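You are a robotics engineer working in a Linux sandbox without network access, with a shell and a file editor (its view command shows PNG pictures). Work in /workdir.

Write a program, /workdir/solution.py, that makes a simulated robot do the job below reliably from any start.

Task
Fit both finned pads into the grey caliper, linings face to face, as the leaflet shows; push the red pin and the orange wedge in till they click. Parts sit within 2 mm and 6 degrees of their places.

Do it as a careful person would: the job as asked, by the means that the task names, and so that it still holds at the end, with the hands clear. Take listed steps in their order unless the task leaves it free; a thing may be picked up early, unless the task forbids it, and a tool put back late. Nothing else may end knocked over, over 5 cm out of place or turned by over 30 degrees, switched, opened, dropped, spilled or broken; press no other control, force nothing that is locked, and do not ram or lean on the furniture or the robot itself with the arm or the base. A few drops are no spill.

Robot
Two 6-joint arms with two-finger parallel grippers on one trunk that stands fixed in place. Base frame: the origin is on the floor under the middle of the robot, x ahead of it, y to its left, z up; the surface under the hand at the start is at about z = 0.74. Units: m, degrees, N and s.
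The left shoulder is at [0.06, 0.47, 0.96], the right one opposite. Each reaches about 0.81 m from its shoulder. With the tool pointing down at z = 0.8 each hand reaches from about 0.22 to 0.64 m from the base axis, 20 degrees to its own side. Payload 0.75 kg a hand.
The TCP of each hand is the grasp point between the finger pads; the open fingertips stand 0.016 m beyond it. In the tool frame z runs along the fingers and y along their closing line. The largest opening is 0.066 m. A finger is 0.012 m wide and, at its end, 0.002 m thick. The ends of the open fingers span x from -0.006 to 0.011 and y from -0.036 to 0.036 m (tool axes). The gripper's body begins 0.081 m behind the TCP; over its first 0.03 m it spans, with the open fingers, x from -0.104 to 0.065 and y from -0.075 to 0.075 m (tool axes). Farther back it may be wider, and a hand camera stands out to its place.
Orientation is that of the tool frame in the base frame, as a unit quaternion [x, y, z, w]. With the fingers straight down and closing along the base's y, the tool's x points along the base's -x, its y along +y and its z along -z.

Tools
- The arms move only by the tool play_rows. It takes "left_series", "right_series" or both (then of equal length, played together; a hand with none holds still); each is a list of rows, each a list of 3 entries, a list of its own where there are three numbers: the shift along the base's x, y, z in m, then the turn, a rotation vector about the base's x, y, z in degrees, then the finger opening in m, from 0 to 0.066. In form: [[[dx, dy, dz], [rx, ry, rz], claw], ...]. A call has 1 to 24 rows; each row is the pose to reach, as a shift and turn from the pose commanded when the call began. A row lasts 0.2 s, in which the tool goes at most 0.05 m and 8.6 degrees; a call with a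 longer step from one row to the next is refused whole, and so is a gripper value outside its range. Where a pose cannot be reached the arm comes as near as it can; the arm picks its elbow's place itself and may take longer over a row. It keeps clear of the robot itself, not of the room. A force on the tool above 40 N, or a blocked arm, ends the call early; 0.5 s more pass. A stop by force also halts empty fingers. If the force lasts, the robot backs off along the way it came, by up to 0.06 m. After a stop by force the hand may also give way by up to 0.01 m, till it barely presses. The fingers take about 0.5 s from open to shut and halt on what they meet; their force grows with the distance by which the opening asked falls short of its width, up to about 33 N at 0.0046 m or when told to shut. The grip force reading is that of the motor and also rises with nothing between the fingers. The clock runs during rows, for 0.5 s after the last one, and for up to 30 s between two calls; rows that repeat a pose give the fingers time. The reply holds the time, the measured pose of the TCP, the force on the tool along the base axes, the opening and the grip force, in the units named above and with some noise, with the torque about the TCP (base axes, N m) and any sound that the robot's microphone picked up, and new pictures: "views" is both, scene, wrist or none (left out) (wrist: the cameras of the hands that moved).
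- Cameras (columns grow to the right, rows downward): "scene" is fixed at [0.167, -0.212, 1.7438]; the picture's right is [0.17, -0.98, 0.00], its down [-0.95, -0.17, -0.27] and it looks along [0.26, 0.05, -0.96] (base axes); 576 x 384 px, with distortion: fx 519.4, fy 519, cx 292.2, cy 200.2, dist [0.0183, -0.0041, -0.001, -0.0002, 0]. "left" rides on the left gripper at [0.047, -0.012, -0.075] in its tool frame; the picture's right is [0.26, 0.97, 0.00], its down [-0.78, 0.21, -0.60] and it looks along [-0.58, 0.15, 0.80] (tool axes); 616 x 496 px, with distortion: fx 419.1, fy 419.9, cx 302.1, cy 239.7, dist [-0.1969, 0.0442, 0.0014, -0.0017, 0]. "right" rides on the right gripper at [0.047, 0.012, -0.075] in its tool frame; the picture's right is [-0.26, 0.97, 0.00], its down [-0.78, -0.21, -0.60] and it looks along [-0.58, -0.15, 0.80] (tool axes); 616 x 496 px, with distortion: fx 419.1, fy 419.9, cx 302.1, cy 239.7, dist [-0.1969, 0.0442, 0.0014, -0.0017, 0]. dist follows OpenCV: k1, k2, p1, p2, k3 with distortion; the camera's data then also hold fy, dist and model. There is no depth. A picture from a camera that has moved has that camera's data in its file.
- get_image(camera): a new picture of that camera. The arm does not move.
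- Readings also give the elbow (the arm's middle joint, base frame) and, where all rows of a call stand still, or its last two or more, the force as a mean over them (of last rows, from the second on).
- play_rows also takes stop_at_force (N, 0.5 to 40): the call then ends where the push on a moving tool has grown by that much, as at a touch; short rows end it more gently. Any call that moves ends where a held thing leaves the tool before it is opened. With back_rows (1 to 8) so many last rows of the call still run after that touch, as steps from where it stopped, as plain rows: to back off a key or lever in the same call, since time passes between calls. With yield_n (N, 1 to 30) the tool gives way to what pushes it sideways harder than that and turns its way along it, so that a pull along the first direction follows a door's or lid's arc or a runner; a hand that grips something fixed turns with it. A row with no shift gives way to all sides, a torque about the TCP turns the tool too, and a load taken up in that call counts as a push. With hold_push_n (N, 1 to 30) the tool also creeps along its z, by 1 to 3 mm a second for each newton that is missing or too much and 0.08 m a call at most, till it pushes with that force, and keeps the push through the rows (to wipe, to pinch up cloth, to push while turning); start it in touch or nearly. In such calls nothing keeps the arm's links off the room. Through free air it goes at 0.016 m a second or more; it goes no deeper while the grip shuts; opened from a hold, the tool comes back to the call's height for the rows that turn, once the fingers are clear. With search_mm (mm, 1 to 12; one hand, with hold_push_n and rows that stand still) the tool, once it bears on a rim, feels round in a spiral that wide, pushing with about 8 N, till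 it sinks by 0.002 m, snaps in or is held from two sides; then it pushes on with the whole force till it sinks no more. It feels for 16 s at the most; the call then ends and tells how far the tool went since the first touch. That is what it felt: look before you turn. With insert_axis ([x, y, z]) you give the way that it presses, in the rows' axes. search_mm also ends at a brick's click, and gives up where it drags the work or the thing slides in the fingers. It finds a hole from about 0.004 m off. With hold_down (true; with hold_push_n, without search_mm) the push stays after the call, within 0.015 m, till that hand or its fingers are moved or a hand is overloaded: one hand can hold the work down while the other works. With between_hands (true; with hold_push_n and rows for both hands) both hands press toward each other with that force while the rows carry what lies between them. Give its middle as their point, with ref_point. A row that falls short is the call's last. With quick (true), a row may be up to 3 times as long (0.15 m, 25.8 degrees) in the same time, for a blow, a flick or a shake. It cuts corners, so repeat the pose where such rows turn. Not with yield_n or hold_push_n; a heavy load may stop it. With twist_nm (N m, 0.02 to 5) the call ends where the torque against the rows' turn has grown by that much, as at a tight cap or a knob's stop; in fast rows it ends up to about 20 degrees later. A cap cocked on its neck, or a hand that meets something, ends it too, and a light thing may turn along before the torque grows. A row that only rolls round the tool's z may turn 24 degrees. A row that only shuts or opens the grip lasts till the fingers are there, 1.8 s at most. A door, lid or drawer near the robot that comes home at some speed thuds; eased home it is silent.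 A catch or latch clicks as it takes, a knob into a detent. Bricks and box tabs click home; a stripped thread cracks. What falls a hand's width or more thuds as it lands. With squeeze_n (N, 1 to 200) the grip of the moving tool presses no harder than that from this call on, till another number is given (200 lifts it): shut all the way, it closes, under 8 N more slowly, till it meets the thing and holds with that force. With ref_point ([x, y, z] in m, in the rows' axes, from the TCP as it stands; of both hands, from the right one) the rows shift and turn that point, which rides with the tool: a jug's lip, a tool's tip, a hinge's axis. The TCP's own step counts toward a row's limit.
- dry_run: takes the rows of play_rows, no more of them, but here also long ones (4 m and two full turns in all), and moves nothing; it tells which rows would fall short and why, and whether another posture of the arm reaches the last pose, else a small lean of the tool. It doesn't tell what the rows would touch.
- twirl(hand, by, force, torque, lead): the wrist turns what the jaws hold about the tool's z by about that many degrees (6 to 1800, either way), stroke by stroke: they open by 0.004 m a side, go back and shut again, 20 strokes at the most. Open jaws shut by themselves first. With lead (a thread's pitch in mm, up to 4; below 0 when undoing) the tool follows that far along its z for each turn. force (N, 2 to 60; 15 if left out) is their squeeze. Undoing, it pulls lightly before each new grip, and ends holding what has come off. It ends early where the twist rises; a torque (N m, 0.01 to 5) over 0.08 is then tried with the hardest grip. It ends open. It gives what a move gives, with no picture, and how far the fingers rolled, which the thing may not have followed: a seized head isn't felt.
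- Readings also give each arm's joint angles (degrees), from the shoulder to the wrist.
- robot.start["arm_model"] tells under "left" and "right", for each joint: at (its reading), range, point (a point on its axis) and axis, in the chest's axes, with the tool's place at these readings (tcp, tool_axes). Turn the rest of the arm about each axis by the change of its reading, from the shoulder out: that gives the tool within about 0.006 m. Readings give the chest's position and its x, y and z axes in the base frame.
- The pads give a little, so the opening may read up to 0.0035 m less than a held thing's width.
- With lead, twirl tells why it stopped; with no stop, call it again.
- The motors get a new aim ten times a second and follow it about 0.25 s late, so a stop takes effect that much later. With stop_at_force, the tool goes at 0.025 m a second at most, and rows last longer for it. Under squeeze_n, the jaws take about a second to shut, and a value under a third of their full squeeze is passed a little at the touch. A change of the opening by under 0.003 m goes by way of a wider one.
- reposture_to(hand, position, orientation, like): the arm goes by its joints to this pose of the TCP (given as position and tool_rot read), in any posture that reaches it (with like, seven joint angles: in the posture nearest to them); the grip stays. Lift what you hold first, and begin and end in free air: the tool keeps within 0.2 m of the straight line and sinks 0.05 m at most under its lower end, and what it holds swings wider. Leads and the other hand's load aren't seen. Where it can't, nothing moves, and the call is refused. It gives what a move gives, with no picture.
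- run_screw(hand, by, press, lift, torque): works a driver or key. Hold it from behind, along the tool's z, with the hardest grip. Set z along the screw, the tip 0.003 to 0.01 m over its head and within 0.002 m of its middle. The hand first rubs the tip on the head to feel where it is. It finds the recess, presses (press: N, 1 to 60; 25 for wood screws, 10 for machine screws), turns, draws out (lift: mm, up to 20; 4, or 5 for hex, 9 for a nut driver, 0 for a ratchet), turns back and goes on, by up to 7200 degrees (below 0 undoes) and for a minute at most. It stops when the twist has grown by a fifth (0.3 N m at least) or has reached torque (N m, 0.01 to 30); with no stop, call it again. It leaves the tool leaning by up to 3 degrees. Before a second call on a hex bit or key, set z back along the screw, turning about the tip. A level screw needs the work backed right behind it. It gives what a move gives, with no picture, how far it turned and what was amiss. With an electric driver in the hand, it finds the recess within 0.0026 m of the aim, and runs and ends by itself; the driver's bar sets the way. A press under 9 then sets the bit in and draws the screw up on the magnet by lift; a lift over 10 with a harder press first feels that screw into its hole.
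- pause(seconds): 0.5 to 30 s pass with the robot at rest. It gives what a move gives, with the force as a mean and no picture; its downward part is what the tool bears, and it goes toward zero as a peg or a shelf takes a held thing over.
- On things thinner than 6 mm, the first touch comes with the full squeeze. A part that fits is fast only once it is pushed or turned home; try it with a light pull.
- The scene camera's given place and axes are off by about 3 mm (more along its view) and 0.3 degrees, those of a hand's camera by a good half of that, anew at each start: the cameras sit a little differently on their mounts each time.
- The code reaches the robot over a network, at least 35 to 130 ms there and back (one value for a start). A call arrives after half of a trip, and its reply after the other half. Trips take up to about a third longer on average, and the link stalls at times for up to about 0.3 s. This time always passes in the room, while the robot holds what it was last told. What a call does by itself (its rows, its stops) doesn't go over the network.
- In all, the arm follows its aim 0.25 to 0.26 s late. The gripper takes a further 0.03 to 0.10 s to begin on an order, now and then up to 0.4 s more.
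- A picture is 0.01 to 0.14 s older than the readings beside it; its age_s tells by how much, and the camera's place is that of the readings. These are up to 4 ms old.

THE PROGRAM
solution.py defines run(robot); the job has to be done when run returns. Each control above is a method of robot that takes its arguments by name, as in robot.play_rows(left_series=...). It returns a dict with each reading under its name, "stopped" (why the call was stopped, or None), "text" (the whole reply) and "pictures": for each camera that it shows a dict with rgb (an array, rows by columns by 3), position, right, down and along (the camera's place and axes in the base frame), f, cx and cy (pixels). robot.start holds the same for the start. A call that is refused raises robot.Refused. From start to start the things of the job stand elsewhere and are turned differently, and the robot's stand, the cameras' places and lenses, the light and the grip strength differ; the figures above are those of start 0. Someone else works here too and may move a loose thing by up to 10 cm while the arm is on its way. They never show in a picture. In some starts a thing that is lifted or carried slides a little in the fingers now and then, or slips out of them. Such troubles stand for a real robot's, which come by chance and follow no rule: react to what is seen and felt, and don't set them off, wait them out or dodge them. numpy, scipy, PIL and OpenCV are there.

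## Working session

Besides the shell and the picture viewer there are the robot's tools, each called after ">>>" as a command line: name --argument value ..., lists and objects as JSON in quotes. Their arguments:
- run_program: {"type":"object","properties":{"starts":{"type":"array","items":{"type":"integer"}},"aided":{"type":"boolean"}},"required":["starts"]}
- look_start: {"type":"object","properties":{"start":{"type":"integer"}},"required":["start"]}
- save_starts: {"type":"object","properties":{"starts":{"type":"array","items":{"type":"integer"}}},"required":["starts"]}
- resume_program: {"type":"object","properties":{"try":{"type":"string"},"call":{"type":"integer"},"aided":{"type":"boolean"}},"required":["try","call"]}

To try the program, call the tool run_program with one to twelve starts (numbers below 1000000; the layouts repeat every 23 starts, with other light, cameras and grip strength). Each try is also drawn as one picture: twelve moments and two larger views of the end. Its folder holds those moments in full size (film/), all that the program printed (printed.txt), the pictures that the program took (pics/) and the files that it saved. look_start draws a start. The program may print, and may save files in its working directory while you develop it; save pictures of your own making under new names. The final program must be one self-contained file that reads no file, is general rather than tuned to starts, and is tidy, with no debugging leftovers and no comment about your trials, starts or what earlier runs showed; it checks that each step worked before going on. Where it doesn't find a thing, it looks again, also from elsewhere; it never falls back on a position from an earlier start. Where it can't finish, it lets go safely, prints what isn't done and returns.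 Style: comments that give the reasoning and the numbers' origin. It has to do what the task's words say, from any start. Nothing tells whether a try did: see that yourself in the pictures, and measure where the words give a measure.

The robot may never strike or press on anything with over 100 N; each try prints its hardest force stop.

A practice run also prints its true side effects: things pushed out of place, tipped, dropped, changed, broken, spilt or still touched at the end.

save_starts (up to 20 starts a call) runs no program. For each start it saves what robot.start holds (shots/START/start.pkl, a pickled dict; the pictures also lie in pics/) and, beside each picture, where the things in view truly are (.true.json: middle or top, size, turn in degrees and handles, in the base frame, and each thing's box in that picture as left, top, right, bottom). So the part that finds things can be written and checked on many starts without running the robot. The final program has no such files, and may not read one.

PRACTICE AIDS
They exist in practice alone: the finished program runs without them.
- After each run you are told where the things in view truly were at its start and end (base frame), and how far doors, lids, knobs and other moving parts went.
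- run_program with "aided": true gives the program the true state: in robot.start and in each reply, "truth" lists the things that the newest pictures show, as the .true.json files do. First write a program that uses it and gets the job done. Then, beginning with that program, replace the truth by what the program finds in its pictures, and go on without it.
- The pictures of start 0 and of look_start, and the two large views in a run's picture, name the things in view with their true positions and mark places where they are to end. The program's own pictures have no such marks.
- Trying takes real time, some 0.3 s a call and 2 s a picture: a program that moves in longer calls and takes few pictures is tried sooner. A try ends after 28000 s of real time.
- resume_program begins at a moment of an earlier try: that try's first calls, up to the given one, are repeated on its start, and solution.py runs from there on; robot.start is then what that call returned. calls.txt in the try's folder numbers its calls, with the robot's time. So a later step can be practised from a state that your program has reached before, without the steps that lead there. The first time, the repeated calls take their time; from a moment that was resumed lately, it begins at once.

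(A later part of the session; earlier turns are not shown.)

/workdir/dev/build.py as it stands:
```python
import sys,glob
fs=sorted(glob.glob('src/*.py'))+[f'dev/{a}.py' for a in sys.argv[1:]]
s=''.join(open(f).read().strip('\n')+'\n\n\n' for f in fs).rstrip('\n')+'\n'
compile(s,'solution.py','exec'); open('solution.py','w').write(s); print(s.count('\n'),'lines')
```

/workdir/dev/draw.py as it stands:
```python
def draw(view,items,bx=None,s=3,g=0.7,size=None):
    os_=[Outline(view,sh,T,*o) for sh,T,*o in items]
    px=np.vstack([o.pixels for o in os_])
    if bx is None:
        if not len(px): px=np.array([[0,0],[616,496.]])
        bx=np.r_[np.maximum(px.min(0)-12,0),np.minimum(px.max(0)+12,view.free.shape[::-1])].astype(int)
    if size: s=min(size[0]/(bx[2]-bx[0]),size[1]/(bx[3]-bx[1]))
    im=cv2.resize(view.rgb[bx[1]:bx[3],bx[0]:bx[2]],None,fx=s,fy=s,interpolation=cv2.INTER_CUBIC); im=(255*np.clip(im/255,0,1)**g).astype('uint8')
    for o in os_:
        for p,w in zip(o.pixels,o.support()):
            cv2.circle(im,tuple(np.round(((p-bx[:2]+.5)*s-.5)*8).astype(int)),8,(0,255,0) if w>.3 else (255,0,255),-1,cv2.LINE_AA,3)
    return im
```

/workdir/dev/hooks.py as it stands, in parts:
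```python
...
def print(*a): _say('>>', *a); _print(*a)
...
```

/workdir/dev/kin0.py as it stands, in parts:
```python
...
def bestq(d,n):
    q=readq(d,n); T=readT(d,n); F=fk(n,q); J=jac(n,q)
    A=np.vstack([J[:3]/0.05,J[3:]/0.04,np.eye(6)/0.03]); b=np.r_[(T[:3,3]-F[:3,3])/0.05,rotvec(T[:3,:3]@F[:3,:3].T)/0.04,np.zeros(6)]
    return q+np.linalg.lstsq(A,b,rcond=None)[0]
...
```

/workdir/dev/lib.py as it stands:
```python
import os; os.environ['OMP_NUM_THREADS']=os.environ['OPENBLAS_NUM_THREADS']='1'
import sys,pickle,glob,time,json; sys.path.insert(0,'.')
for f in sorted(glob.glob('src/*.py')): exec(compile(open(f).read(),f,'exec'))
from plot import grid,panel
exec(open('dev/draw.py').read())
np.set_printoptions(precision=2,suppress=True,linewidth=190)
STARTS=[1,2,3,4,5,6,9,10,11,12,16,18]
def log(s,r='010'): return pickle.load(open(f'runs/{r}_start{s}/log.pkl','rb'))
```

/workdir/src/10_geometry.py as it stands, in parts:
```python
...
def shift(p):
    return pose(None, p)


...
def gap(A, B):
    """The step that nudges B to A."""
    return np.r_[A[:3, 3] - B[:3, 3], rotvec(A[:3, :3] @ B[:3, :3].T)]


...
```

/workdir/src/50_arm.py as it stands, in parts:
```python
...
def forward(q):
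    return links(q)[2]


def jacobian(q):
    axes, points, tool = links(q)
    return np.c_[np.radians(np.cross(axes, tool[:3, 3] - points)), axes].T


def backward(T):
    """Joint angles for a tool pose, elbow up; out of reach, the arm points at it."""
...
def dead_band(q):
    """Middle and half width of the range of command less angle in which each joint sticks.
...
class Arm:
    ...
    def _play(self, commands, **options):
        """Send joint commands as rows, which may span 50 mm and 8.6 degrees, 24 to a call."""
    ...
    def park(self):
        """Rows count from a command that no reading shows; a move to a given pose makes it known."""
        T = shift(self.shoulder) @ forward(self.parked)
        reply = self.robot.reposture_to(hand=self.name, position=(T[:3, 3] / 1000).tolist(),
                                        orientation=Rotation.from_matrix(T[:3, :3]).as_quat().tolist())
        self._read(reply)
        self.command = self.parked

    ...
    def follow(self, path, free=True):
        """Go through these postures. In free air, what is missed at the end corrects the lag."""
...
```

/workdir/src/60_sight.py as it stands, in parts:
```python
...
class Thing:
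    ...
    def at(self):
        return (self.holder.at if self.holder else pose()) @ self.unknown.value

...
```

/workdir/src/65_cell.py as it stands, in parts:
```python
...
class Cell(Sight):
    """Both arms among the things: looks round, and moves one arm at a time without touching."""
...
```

```bash
cd /workdir && cat > dev/x3.py <<'E'
def run(robot):
    import pickle
    c=Cell(robot); rng=np.random.default_rng(0); out=[]
    for a in sorted(c.arms, key=lambda arm: -arm.side * arm.at[1, 3]): a.park()
    a=c.arms[0]; q0=np.array([20,40,71,90,41,70.]); a.follow([q0])
    def rec(mode,goal,cmds,way):
        b=a.q; a._play(cmds); out.append(dict(mode=mode,goal=goal,q0=b,q=a.q,cmd=cmds[-1],way=way))
    # band edges
    E={1:[],-1:[]}
    for k in range(8):
        s=(-1)**k; base=a.command; g=q0+dead_band(q0)[0]+a.lag[0]+s*(dead_band(q0)[1]+0.8)
        rec('edge',g,[base+(g-base)*t for t in (.3,.6,.8,.9,.95,1,1)],s); E[s].append(a.command-a.q)
    hi,lo=np.mean(E[1],0),np.mean(E[-1],0); mid,half=(hi+lo)/2,(hi-lo)/2; print(mid,half,dead_band(q0),np.std(E[1],0),np.std(E[-1],0))
    for mode in ('jump','ramp','wrist','wrist0','far','far1'):
        for k in range(16):
            T=shift(rng.normal(size=3)*.8)@forward(q0); g=backward(T); way=np.sign(g-a.q); q=a.q
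            if mode=='jump': rec(mode,g,[g+mid+way*half]*2,way)
            if mode=='ramp':
                s=q+mid+way*np.maximum(half-.25,0); e=g+mid+way*half; rec(mode,g,[s,s]+[s+(e-s)*t for t in (.4,.8,1,1)],way)
            if mode.startswith('wrist'):
                J=jacobian(q); use=[0,3,4,5]; W=np.array([1,1,1,.2,.2,.2]); d=np.zeros(6); d[use]=np.linalg.lstsq(J[:,use]*W[:,None],gap(T,forward(q))*W,rcond=None)[0]
                way=np.sign(d); rec(mode,g,[q+d+mid+way*half*(mode=='wrist')]*(2 if mode=='wrist' else 6),way)
            if mode.startswith('far'):
                way=np.array([1,1,1,1,1,-1]); s=g-way*[.25,.6,.6,1,.6,1]; a._play([s+mid-way*half]*2); e=g+mid+way*half; s=s+mid+way*half*.8
                rec(mode,g,[s+(e-s)*t for t in ((0,.4,.7,.9,1,1) if mode=='far' else (0,1))],way)
            if k%2: rec('rest',a.q,[a.q+mid],0)
    pickle.dump(out,open('x3.pkl','wb'))
    for mode in ('jump','ramp','wrist','wrist0','far','far1','rest'):
        M=np.array([np.r_[gap(forward(o['goal']),forward(o['q'])),o['goal']-o['q']] for o in out if o['mode']==mode]); print(mode,'mean',M.mean(0)[:3],'sd',M.std(0))
E
python3 dev/build.py x3 hooks
```

```text
1413 lines
```

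>>> run_program --starts '[1]' --aided true

```text
start 1: the program ran to its end; ended at 231 s after 187 calls; force stops 0; side effects: none; picture: runs/014_start1/film.png
truly, at the start (base frame, m): finned pad middle [0.497, 0.204, 0.743], turned 157.0 degrees; finned pad middle [0.359, 0.049, 0.743], turned 180.0 degrees; pad pin middle [0.293, -0.063, 0.766], turned 22.0 degrees; transport wedge middle [0.363, -0.058, 0.779], turned -82.0 degrees; pad board middle [0.313, 0.12, 0.752], turned -120.0 degrees; pin board middle [0.328, -0.062, 0.754], turned -82.0 degrees; chain box middle [0.325, -0.23, 0.754], turned -2.0 degrees; address label middle [0.49, -0.29, 0.815], turned -90.0 degrees; cleat box middle [0.31, -0.31, 0.753], turned 3.0 degrees; label feeder middle [0.516, -0.29, 0.777], turned -90.0 degrees; sealant bottle middle [0.285, -0.385, 0.777], turned -90.0 degrees; rim tape roll middle [0.37, -0.385, 0.753], turned -90.0 degrees; brake leaflet middle [0.662, 0.183, 0.873], turned -91.0 degrees; bar end stopper middle [0.35, 0.442, 0.768], turned -90.0 degrees
truly, at the end (base frame, m): finned pad middle [0.497, 0.204, 0.743], turned 157.0 degrees; finned pad middle [0.359, 0.049, 0.743], turned 180.0 degrees; pad pin middle [0.293, -0.063, 0.766], turned 22.0 degrees; transport wedge middle [0.363, -0.058, 0.779], turned -82.0 degrees; bar end stopper middle [0.35, 0.442, 0.768], turned -90.0 degrees; address label middle [0.49, -0.29, 0.815], turned -90.0 degrees; label feeder middle [0.516, -0.29, 0.777], turned -90.0 degrees; lock collar middle [0.35, 0.504, 0.772], turned 2.0 degrees; brake leaflet middle [0.662, 0.183, 0.873], turned -91.0 degrees; pad board middle [0.313, 0.12, 0.752], turned -120.0 degrees; right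 grip rest middle [0.35, 0.56, 0.756], turned -90.0 degrees; flanged grip middle [0.35, 0.597, 0.772], turned -3.0 degrees; pin board middle [0.328, -0.062, 0.754], turned -82.0 degrees; chain box middle [0.325, -0.23, 0.754], turned -2.0 degrees; rim tape roll middle [0.37, -0.385, 0.753], turned -90.0 degrees; cleat box middle [0.31, -0.31, 0.753], turned 3.0 degrees
truly, parts that move: shipping carton left bottom flap turns from 90 (shut) to 0 (open) degrees: 0 at the start, 0 to 0 on the way, 0 at the end; shipping carton left wall turns from 90 (shut) to 0 (open) degrees: 2 at the start, 2 to 2 on the way, 2 at the end
[ 0.05 -1.7  -0.31  0.34 -0.05 -0.04] [ 0.13  1.2   0.38 -0.06  0.21  0.27] (array([ 0.  , -0.99, -0.3 ,  0.35,  0.08,  0.  ]), array([0.12, 1.28, 0.36, 0.11, 0.16, 0.15])) [0.03 0.06 0.1  0.09 0.1  0.04] [0.02 0.05 0.09 0.29 0.1  0.31]
jump mean [-0.08  0.11 -0.48] sd [0.63 0.53 0.85 0.11 0.27 0.16 0.05 0.15 0.22 0.23 0.12 0.35]
ramp mean [ 0.14 -0.29  0.12] sd [0.39 0.57 0.65 0.11 0.23 0.1  0.06 0.12 0.19 0.15 0.12 0.37]
wrist mean [ 0.19 -0.02  0.  ] sd [0.32 0.45 0.67 0.38 0.27 0.33 0.13 0.19 0.33 0.67 0.51 0.72]
wrist0 mean [ 0.16 -0.13 -0.7 ] sd [0.53 0.84 0.56 0.37 0.22 0.31 0.11 0.16 0.26 0.82 0.4  0.85]
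far mean [ 0.14 -0.2   0.26] sd [0.35 0.45 0.93 0.11 0.16 0.09 0.05 0.1  0.15 0.2  0.13 0.27]
far1 mean [-0.35 -0.03 -0.65] sd [0.94 0.94 0.77 0.1  0.1  0.06 0.12 0.16 0.28 0.29 0.13 0.33]
rest mean [ 0.09 -0.06  0.04] sd [0.23 0.18 0.38 0.06 0.12 0.06 0.01 0.03 0.07 0.13 0.05 0.2 ]
```

```bash
cd /workdir && cat > dev/t6.py <<'E'
from lib import *
O=pickle.load(open('runs/014_start1/x3.pkl','rb')); q0=np.array([20,40,71,90,41,70.])
for mode in ('edge','far','far1'):
    L=[o for o in O if o['mode']==mode]
    for o in L[:10]: print(mode,gap(forward(o['goal']),forward(q0))[:3] if mode!='edge' else '',gap(forward(o['goal']),forward(o['q'])) if mode!='edge' else '',o['cmd']-o['q'])
L=log(0,'008')
for t in ('mA','mB'):
    print(t)
    import kin0
    for e in [e for e in L if e['tag']==t][:12]: print(e['cq']-kin0.bestq(e['d'],'right'))
E
python3 dev/t6.py
```

```text
edge   [ 0.17 -0.56  0.04  0.36  0.31  0.19]
edge   [-0.08 -2.94 -0.8   0.15 -0.4   0.01]
edge   [ 0.18 -0.42  0.    0.24  0.13  0.3 ]
edge   [-0.06 -2.81 -0.58  0.83 -0.3  -0.71]
edge   [ 0.22 -0.57  0.24  0.37  0.04  0.21]
edge   [-0.08 -2.94 -0.75  0.12 -0.18 -0.  ]
edge   [ 0.15 -0.46  0.02  0.15  0.18  0.22]
edge   [-0.13 -2.9  -0.65  0.53 -0.16 -0.51]
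far [ 0.87 -0.04 -0.23] [-0.37 -0.46 -1.29  0.09  0.61 -0.06] [ 0.13 -0.48  0.16  0.06  0.26  0.36]
far [ 1.31 -1.03 -0.47] [-0.02 -0.74 -1.14  0.17  0.35 -0.09] [ 0.1  -0.46  0.23  0.45  0.26 -0.17]
far [-0.38  0.47 -0.53] [-0.04  0.35  0.09  0.19 -0.02 -0.02] [ 0.2  -0.47  0.12  0.65  0.19 -0.55]
far [-0.49 -1.28  0.58] [ 0.35 -0.51  0.91  0.15  0.16  0.02] [ 0.09 -0.5  -0.08  0.13  0.34  0.08]
far [ 0.64 -0.38  0.13] [ 0.24 -0.47  1.77  0.34  0.02  0.03] [ 0.08 -0.56  0.02  0.52  0.4  -0.28]
far [-1.03 -0.38  1.1 ] [ 0.49 -0.4   0.14  0.26  0.44  0.09] [ 0.05 -0.34 -0.24  0.02  0.51  0.42]
far [ 0.11  1.85 -0.63] [ 0.13  0.1  -0.1   0.16  0.35 -0.13] [ 0.19 -0.48  0.03  0.24  0.13  0.15]
far [ 0.46 -0.16  0.45] [-0.48  0.44  0.18  0.23  0.31 -0.05] [ 0.22 -0.55  0.16  0.41  0.19 -0.03]
far [-0.01 -0.45 -0.69] [0.4  0.21 0.24 0.38 0.44 0.05] [ 0.12 -0.32 -0.22  0.25  0.45  0.31]
far [ 2.45 -0.06 -1.61] [ 0.59 -0.69  1.62  0.13  0.11 -0.23] [ 0.13 -0.65  0.06  0.24  0.05  0.04]
far1 [ 1.04 -0.28  0.68] [-1.91 -0.09 -1.08  0.03  0.39  0.04] [ 0.21 -0.75  0.64  0.39  0.23 -0.25]
far1 [-0.39  1.41  0.16] [ 0.11 -1.36 -0.3   0.2   0.43 -0.01] [ 0.   -0.5   0.12  0.2   0.44  0.14]
far1 [-0.31  2.04 -0.26] [ 1.42 -0.68 -1.02  0.03  0.43 -0.12] [ 0.07 -0.23 -0.34 -0.17  0.22  0.52]
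far1 [-0.98  0.16 -0.03] [ 1.54 -1.17 -0.1   0.22  0.39 -0.17] [ 0.01 -0.3  -0.26  0.09  0.29  0.37]
far1 [ 0.85 -0.74  0.64] [-1.08 -0.35 -0.63  0.05  0.44  0.  ] [ 0.16 -0.65  0.37  0.17  0.26  0.08]
far1 [ 0.68 -0.53  0.13] [ 0.24 -1.04 -1.64  0.1   0.33 -0.04] [ 0.05 -0.39  0.15  0.34  0.31 -0.17]
far1 [-0.66  1.88 -0.56] [-0.93  0.14  0.37  0.32  0.07 -0.04] [ 0.21 -0.66  0.47  0.93  0.21 -0.73]
far1 [-0.36 -0.85 -0.28] [-1.27  1.39  1.16  0.01  0.43 -0.03] [ 0.36 -0.73  0.13 -0.15  0.02  0.57]
far1 [-0.    0.61 -0.49] [-0.85 -0.2  -0.26  0.25  0.54 -0.04] [ 0.16 -0.6   0.3   0.34  0.3   0.15]
far1 [-0.15 -1.13 -0.66] [ 0.18 -1.25 -0.13  0.26  0.5  -0.11] [ 0.03 -0.52  0.14  0.26  0.35  0.21]
mA
[ 0.38 -0.34 -0.67 -0.76 -0.09  0.74]
[ 0.45 -0.32 -0.68 -0.74  0.21  0.83]
[ 0.46 -0.35 -0.6  -0.94  0.28  0.96]
[ 0.44 -0.34 -0.59 -0.8   0.38  1.06]
[ 0.4  -0.37 -0.6  -0.73  0.47  0.96]
[ 0.48 -0.32 -0.64 -0.95  0.54  1.06]
[ 0.41 -0.35 -0.63 -0.82  0.05  0.77]
[ 0.29 -0.34 -0.6  -0.62  0.05  0.64]
[ 0.35 -0.31 -0.62 -0.75  0.14  0.73]
[ 0.41 -0.32 -0.6  -0.66  0.17  0.82]
[ 0.42 -0.34 -0.56 -0.76  0.26  0.96]
[ 0.37 -0.35 -0.57 -0.65  0.37  0.95]
mB
[ 0.37 -0.3  -0.57 -0.75 -0.08  0.74]
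[ 0.33 -0.32 -0.56 -0.86  0.23  0.37]
[ 0.31 -0.31 -0.54 -0.95  0.24  0.25]
[ 0.24 -0.33 -0.52 -0.74  0.12  0.17]
[ 0.28 -0.31 -0.5  -0.76 -0.13  0.34]
[ 0.17 -0.31 -0.51 -0.63  0.16  0.04]
[ 0.23 -0.26 -0.51 -1.03  0.15  0.75]
[ 0.29 -0.28 -0.5  -0.73 -0.04  0.25]
[ 0.21 -0.26 -0.51 -0.54  0.06  0.14]
[ 0.29 -0.24 -0.56 -1.04  0.14  0.75]
[ 0.33 -0.24 -0.55 -0.75 -0.06  0.47]
[ 0.44 -0.21 -0.57 -1.03  0.02  0.85]
```

```bash
cd /workdir && wc -l src/* dev/*.py && ls runs
```

```text
   229 src/10_geometry.py
    96 src/20_parts.py
   251 src/30_view.py
    61 src/40_belief.py
   215 src/50_arm.py
   116 src/60_sight.py
   150 src/65_cell.py
   108 src/70_hands.py
    94 src/80_job.py
    40 dev/ba0.py
    47 dev/base0.py
     4 dev/build.py
    77 dev/calfit.py
    41 dev/calfit2.py
    12 dev/draw.py
    16 dev/e1.py
    25 dev/e2.py
    53 dev/e3.py
    25 dev/e4.py
    53 dev/e5.py
    30 dev/e6.py
    16 dev/err1.py
     7 dev/err2.py
    48 dev/err3.py
    25 dev/fing.py
    35 dev/fing2.py
    25 dev/fr1.py
    35 dev/fr2.py
    63 dev/hooks.py
    91 dev/kin0.py
     8 dev/lib.py
     6 dev/moves.py
    42 dev/off1.py
    20 dev/padfit.py
     8 dev/pb1.py
    31 dev/pb2.py
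    29 dev/pb3.py
    34 dev/plan1.py
    16 dev/rect.py
    40 dev/ref2.py
    14 dev/seek1.py
    12 dev/show.py
    12 dev/st1.py
    12 dev/t1.py
     5 dev/t2.py
    19 dev/t3.py
    17 dev/t4.py
     6 dev/t5.py
    10 dev/t6.py
     4 dev/x1.py
    37 dev/x2.py
    29 dev/x3.py
  2499 total
003_start15
004_start0
005_start0
005_start1
005_start2
006_start0
006_start1
007_start0
008_start0
009_start0
010_start1
010_start10
010_start11
010_start12
010_start16
010_start18
010_start2
010_start3
010_start4
010_start5
010_start6
010_start9
011_start10
011_start5
012_start1
013_start1
014_start1
```

```bash
cd /workdir && cat src/0* src/10_geometry* src/20_parts* 2>/dev/null
```

```text
import functools
import itertools

import cv2
import numpy as np
from scipy.linalg import block_diag
from scipy.spatial import ConvexHull
from scipy.spatial.transform import Rotation

# ---------------------------------------------------------------- geometry
# Millimetres and degrees throughout; a pose is a 4 x 4 matrix.

BENCH = 740.0
X, Y, Z = np.eye(3)


def norm(v):
    return float(np.linalg.norm(v))


def unit(v):
    v = np.asarray(v, float)
    return v / np.maximum(np.linalg.norm(v, axis=-1, keepdims=True), 1e-12)


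def rx(a):
    c, s = np.cos(np.radians(a)), np.sin(np.radians(a))
    return np.array([[1, 0, 0], [0, c, -s], [0, s, c]])


def ry(a):
    c, s = np.cos(np.radians(a)), np.sin(np.radians(a))
    return np.array([[c, 0, s], [0, 1, 0], [-s, 0, c]])


def rz(a):
    c, s = np.cos(np.radians(a)), np.sin(np.radians(a))
    return np.array([[c, -s, 0], [s, c, 0], [0, 0, 1]])


def turn(vector):
    return cv2.Rodrigues(np.radians(np.asarray(vector, float)))[0]


def rotvec(R):
    return Rotation.from_matrix(R[:3, :3]).as_rotvec(degrees=True)


def angle(a, b):
    return float(np.degrees(np.arccos(np.clip(unit(a) @ unit(b), -1, 1))))


def heading(v):
    return float(np.degrees(np.arctan2(v[1], v[0])))


def pose(R=None, p=None):
    T = np.eye(4)
    if R is not None:
        T[:3, :3] = R
    if p is not None:
        T[:3, 3] = p
    return T


def shift(p):
    return pose(None, p)


def inv(T):
    return pose(T[:3, :3].T, -T[:3, :3].T @ T[:3, 3])


def place(T, points):
    return np.asarray(points, float) @ T[:3, :3].T + T[:3, 3]


def nudged(T, step):
    """T shifted by step[:3] and turned about its own origin by step[3:] (outer axes)."""
    return pose(turn(step[3:]) @ T[:3, :3], T[:3, 3] + step[:3])


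def gap(A, B):
    """The step that nudges B to A."""
    return np.r_[A[:3, 3] - B[:3, 3], rotvec(A[:3, :3] @ B[:3, :3].T)]


def spread(shifts, turns, T=None):
    """Covariance of a pose known to so many mm and degrees, along the axes of T if given."""
    axes = np.eye(6) if T is None else block_diag(T[:3, :3], T[:3, :3])
    return axes @ np.diag(np.r_[np.ones(3) * shifts, np.ones(3) * turns] ** 2) @ axes.T


def about(doubt, T, point):
    """The covariance of T if the turns of this doubt go about a point given in T's axes."""
    carry = np.eye(6)
    carry[:3, 3:] = np.radians(np.cross(T[:3, :3] @ point, np.eye(3))).T
    return carry @ doubt @ carry.T


def box(xs, ys, zs):
    return np.array(list(itertools.product(xs, ys, zs)), float)


def prism(axis, outline, ends):
    """An outline in the two other axes (in x, y, z order), drawn out along an axis."""
    return np.vstack([np.insert(np.asarray(outline, float), axis, e, axis=1) for e in ends])


def circle(a, b, radius, corners=16):
    t = (np.arange(corners) + 0.5) * 2 * np.pi / corners
    return np.c_[a + radius * np.cos(t), b + radius * np.sin(t)]


def rounded(half_a, half_b, radius):
    t = np.radians([0, 22.5, 45, 67.5, 90])
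    arc = np.c_[half_a - radius + radius * np.cos(t), half_b - radius + radius * np.sin(t)]
    return np.vstack([arc * s for s in ([1, 1], [1, -1], [-1, 1], [-1, -1])])


def mirrored(points, axis=0):
    points = np.asarray(points, float)
    twin = points.copy()
    twin[:, axis] *= -1
    return np.vstack([points, twin])


# How a solid stands out from whatever lies behind it. GREY says no more than that it isn't warm.
PLAIN, DARK, BRIGHT, WARM, GREY = range(5)


class Shape:
    """A rigid thing as convex solids, each (corner points, tone), with marks along their edges."""

    def __init__(self, solids, spacing):
        self.corners = np.vstack([points for points, _ in solids])
        hulls = [ConvexHull(points) for points, _ in solids]
        faces = [h.equations[np.unique(h.equations.round(3), axis=0, return_index=True)[1]]
                 for h in hulls]
        self.faces = np.vstack(faces).astype(np.float32)
        self.first_face = np.cumsum([0] + [len(f) for f in faces[:-1]])
        self.low, self.high = self.corners.min(0), self.corners.max(0)
        self.middle, self.size = (self.low + self.high) / 2, float((self.high - self.low).max())
        self.radius = float(np.linalg.norm(self.corners - self.middle, axis=1).max())
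        self._mark_edges(hulls, [tone for _, tone in solids], spacing)
        self._mark_faces(hulls, [tone for _, tone in solids], 2 * spacing)
        self.probes = np.vstack([self.corners, self.points])

    def _mark_edges(self, hulls, tones, spacing):
        marks, offset, run = [], 0, 0.0
        for number, (hull, tone) in enumerate(zip(hulls, tones)):
            for f, (triangle, others) in enumerate(zip(hull.simplices, hull.neighbors)):
                for k, g in enumerate(others):
                    n1, n2 = hull.equations[f, :3], hull.equations[g, :3]
                    if g < f or n1 @ n2 > 0.999:
                        continue
                    a, b = np.delete(triangle, k) + offset
                    run += norm(self.corners[a] - self.corners[b]) / spacing
                    count, run = int(run), run % 1
                    marks += [(a, b, (i + 0.5) / count, number, tone, *n1, *n2) for i in range(count)]
            offset += len(hull.points)
        marks = np.array(marks)
        a, b = self.corners[marks[:, 0].astype(int)], self.corners[marks[:, 1].astype(int)]
        points, n1, n2 = a + (b - a) * marks[:, 2:3], marks[:, 5:8], marks[:, 8:11]
        # An edge shows nothing where it is buried, or where one of its faces runs on flush.
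        keep = self.distance(points + 0.05 * unit(n1 + n2)) > 0
        for n, other in ((n1, n2), (n2, n1)):
            beyond = points + 0.3 * unit(other - n * np.sum(n * other, 1, keepdims=True))
            keep &= (self.distance(beyond - 0.03 * n) > 0) | (self.distance(beyond + 0.03 * n) < 0)
        self.marks = marks[keep]
        self.points, self.along = points[keep], unit(b - a)[keep]
        self.n1, self.n2, self.tone = n1[keep], n2[keep], marks[keep, 4].astype(int)
        self.sharp = (np.sum(self.n1 * self.n2, 1) < np.cos(np.radians(35))) & (self.tone != DARK)

    def _mark_faces(self, hulls, tones, spacing):
        spots, dice = [], np.random.default_rng(0)
        for hull, tone in zip(hulls, tones):
            for triangle, face in zip(hull.points[hull.simplices], hull.equations):
                count = int(norm(np.cross(*(triangle[1:] - triangle[0]))) / 2 / spacing ** 2 + dice.random())
                spots += [(*(mix @ triangle + 0.15 * face[:3]), *face[:3], tone)
                          for mix in dice.dirichlet([1, 1, 1], count)]
        spots = np.array(spots)
        spots = spots[self.distance(spots[:, :3]) > 0.1]
        self.spots, self.spot_normal, self.spot_tone = spots[:, :3], spots[:, 3:6], spots[:, 6].astype(int)

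    def _heights(self, points):
        return np.asarray(points, np.float32) @ self.faces[:, :3].T + self.faces[:, 3]

    def distance(self, points):
        """How far points lie outside at least; below zero inside."""
        return np.maximum.reduceat(self._heights(points), self.first_face, axis=1).min(1)

    def hides(self, points, eye):
        """Which points the shape hides from the eye; those on its own skin count as outside."""
        aside = np.linalg.norm(np.cross(self.middle - eye, unit(points - eye)), axis=1)
        if not np.any(aside < self.radius):
            return np.zeros(len(points), bool)
        start, end = self._heights(points) + 0.04, self._heights(eye) + 0.04
        fall = start - end
        fall[fall == 0] = 1e-9
        cut = start / fall
        enter = np.maximum.reduceat(np.where(fall > 0, cut, 0), self.first_face, axis=1)
        leave = np.minimum.reduceat(np.where(fall < 0, cut, 1), self.first_face, axis=1)
        return (np.maximum(enter, 0) < np.minimum(leave, 1)).any(1)

    def edges_seen(self, eye, most):
        """Up to so many marks that the eye sees, and which of them lie on a solid's outline."""
        sight = eye - self.points
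        front1, front2 = np.sum(self.n1 * sight, 1) > 0, np.sum(self.n2 * sight, 1) > 0
        index = np.flatnonzero((front1 != front2) | (front1 & front2 & self.sharp))
        index = index[::len(index) // most + 1]
        index = index[~self.hides(self.points[index], eye)]
        return index, (front1 != front2)[index]


def apart(a, A, b, B, enough):
    """How far the shapes a and b lie apart at the poses A and B, counted up to enough."""
    to_b = inv(B) @ A
    middle = place(to_b, a.middle)
    if norm(middle - np.clip(middle, b.low, b.high)) > a.radius + enough:
        return enough
    for one, other, T in ((a, b, to_b), (b, a, inv(to_b))):
        points = place(T, one.probes)
        points = points[np.all((points > other.low - enough) & (points < other.high + enough), 1)]
        if len(points):
            enough = min(enough, float(other.distance(points).min()))
    return enough


# ---------------------------------------------------------------- the parts
# All sizes are measured off the parts in close pictures.


def caliper_solids():
    """Origin on the bench under the slot, x along the slot, the pin's bushing towards -y."""
    solids = [(prism(2, rounded(65, 35, 8.3), (0, 6)), DARK),
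              (box((-44.5, 44.5), (-9.6, 9.6), (6, 44)), PLAIN),
              (box((-18.4, 18.4), (-6.5, 6.5), (70, 72)), PLAIN),
              (prism(1, circle(0, 95.5, 4.5), (-20, -23)), PLAIN)]
    solids += [(prism(2, circle(x, y, 4.65, 12), (6, 9.1)), BRIGHT) for x in (-54, 54) for y in (-24, 24)]
    end = [prism(2, circle(37, 0, 7.6, 12), (44, 73.1)),  # post
           prism(2, np.vstack([circle(37, 0, 9.2), [(26, 9), (26, -9)]]), (73.1, 80.8)),  # ear
           prism(2, circle(37, 0, 4.25, 12), (80.8, 86.5)),  # bolt
           mirrored([(18.4, 20, 100), (18.4, 20, 70), (22, 17, 100), (27, 15, 92), (27, 15, 70)], 1),
           mirrored([(18.4, 2, 100), (16, 2, 100), (18.4, 3.35, 97.9), (14.6, 3.35, 97.9),
                     (18.4, 3.35, 70), (14.6, 3.35, 70)], 1),  # rib between the two pockets
           prism(1, circle(23.7, 78, 3, 12), (-12, -19.5))]  # screw
    wall = prism(0, [(6.5, 100), (20, 100), (20, 70), (5.7, 70), (5.7, 98)], (-18.4, 18.4))
    cap = prism(1, circle(0, 80.1, 9.5, 24), (20, 22.3))
    for side in (1, -1):
        solids += [(points * [side, 1, 1], PLAIN) for points in end]
        solids += [(wall * [1, side, 1], PLAIN), (cap * [1, side, 1], WARM)]
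    return solids


def holder_solids(x, y, half_length, half_width, top):
    """Four wooden walls, 4.5 thick, round an upright slot."""
    walls = [box((-half_length - 4.5, half_length + 4.5), (half_width, half_width + 4.5), (10.8, top)),
             box((half_length, half_length + 4.5), (-half_width, half_width), (10.8, top))]
    return [(wall * [side, side, 1] + [x, y, 0], PLAIN) for wall in walls for side in (1, -1)]


def finger_solids(opening):
    """Both fingers in the tool's axes. Their inner faces lean 5.6 degrees, so the tips grip."""
    sections = [((-1.75, 8.25), (-0.05, 1.6), 16.4), ((-20.2, 18.2), (5.05, 25), -35), ((-23.75, 20.15), (6.05, 25), -45)]
    blade = np.vstack([box(xs, ys, (z,)) for xs, ys, z in sections])
    heel = prism(1, np.vstack([circle(16, -51.3, 11.7), [(-23.75, -45), (-28, -55), (-22, -63)]]), (6, 25))
    return [((points + [0, opening / 2, 0]) * [1, side, 1], DARK) for points in (blade, heel) for side in (1, -1)]


CALIPER = Shape(caliper_solids(), 1.5)

# Origin in the middle of the lower edge, x across, y towards the lining, z up to the fins.
PAD = Shape([(prism(1, mirrored([(16, 0), (18, 3), (18, 13.6), (14, 17)]), (-0.9, 0.9)), WARM),
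             (box((-9, 9), (-0.9, 0.9), (17, 27.4)), WARM),
             (np.vstack([box((-14.3, 14.3), (0.9,), (0.3, 15.8)), box((-13.1, 13.1), (3.2,), (1, 14.5))]), GREY),
             (prism(1, circle(0, 21.5, 2.1, 12), (-1, 1)), PLAIN),
             (box((-14, 14), (-7.6, 0.8), (27.4, 39)), DARK)], 1.0)

# Origin at the back of the head, y towards the point.
PIN = Shape([(prism(1, circle(0, 0, 4), (0, 9)), WARM),
             (np.vstack([prism(1, circle(0, 0, 1.5, 12), (9, 46)), prism(1, circle(0, 0, 0.3, 12), (50,))]), GREY)],
            0.8)

# Origin between the tips of the fork, x across, z up to the tab.
WEDGE = Shape([(box((-12, -1.9), (-1.35, 1.35), (0, 20.5)), WARM),
               (box((1.9, 12), (-1.35, 1.35), (0, 20.5)), WARM),
               (box((-12, 12), (-1.35, 1.35), (20.5, 23)), WARM),
               (prism(1, mirrored([(18, 22.3), (18, 26), (13, 38.6)]), (-1.35, 1.35)), WARM),
               (prism(1, rounded(13.8, 8, 4.4) + [0, 46.6], (-2.5, 2.5)), WARM)], 1.0)

PAD_BOARD = Shape([(prism(2, rounded(40, 55, 6), (0.7, 10.8)), WARM)]
                  + holder_solids(0, -24.5, 19.6, 2.2, 24.5) + holder_solids(0, 24.5, 19.6, 2.2, 24.5), 2.5)

PIN_BOARD = Shape([(prism(2, rounded(65, 55, 6), (0.7, 10.8)), WARM)] + holder_solids(35, 0, 13, 1.75, 24)
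                  + [(prism(1, [(-35, 10.8), (-35, 24), (x, 28), (x, 10.8)], (y - 2, y + 2)), PLAIN)
                     for x in (-41, -29) for y in (-8.4, 20.1)], 2.5)


# The leaflet's card leans back; origin in the middle of its foot.
LEAFLET = Shape([(prism(1, [(0, 0), (186, 265), (193, 265), (193, 0)], (-210, 210)), BRIGHT)], 15)

# In the caliper's axes, what only has to be kept clear of: the bench, the caliper's bleed nipple
# and hose fitting, and the room that the neighbouring jobs take up on both sides.
SURROUNDINGS = [Shape([(box((-260, 600), (-900, 900), (-40, 0)), PLAIN)], 200),
                Shape([(box((21, 45), (9, 27), (84, 111)), PLAIN)], 2.5),
                Shape([(box((-200, 400), (-900, -275), (0, 32)), PLAIN),
                       (box((-200, 400), (-900, -430), (0, 80)), PLAIN),
                       (box((-5, 400), (-900, -300), (0, 80)), PLAIN),
                       (box((-160, 400), (315, 900), (0, 50)), PLAIN),
                       (box((40, 400), (310, 900), (0, 170)), PLAIN)], 100)]

FINGER = Shape(finger_solids(0)[::2], 2.0)
# Rail, camera, body, motor and wrist, in the tool's axes.
HAND = Shape([(box((-31, 31), (-75, 75), (-111, -70)), PLAIN), (box((31, 65), (-25, 25), (-111, -66)), PLAIN),
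              (box((-32, 32), (-32, 32), (-160, -111)), PLAIN), (box((-104, -31), (-27, 27), (-145, -88)), PLAIN),
              (box((-45, 45), (-45, 45), (-240, -160)), PLAIN)], 10)


def stances(shape, tilts, yaws):
    """Poses in which a shape rests on level ground with its middle over the origin."""
    turns = [rz(yaw) @ rx(tilt) for tilt in tilts for yaw in yaws]
    return [pose(R, [*-(R @ shape.middle)[:2], -(shape.corners @ R[2]).min()]) for R in turns]
```

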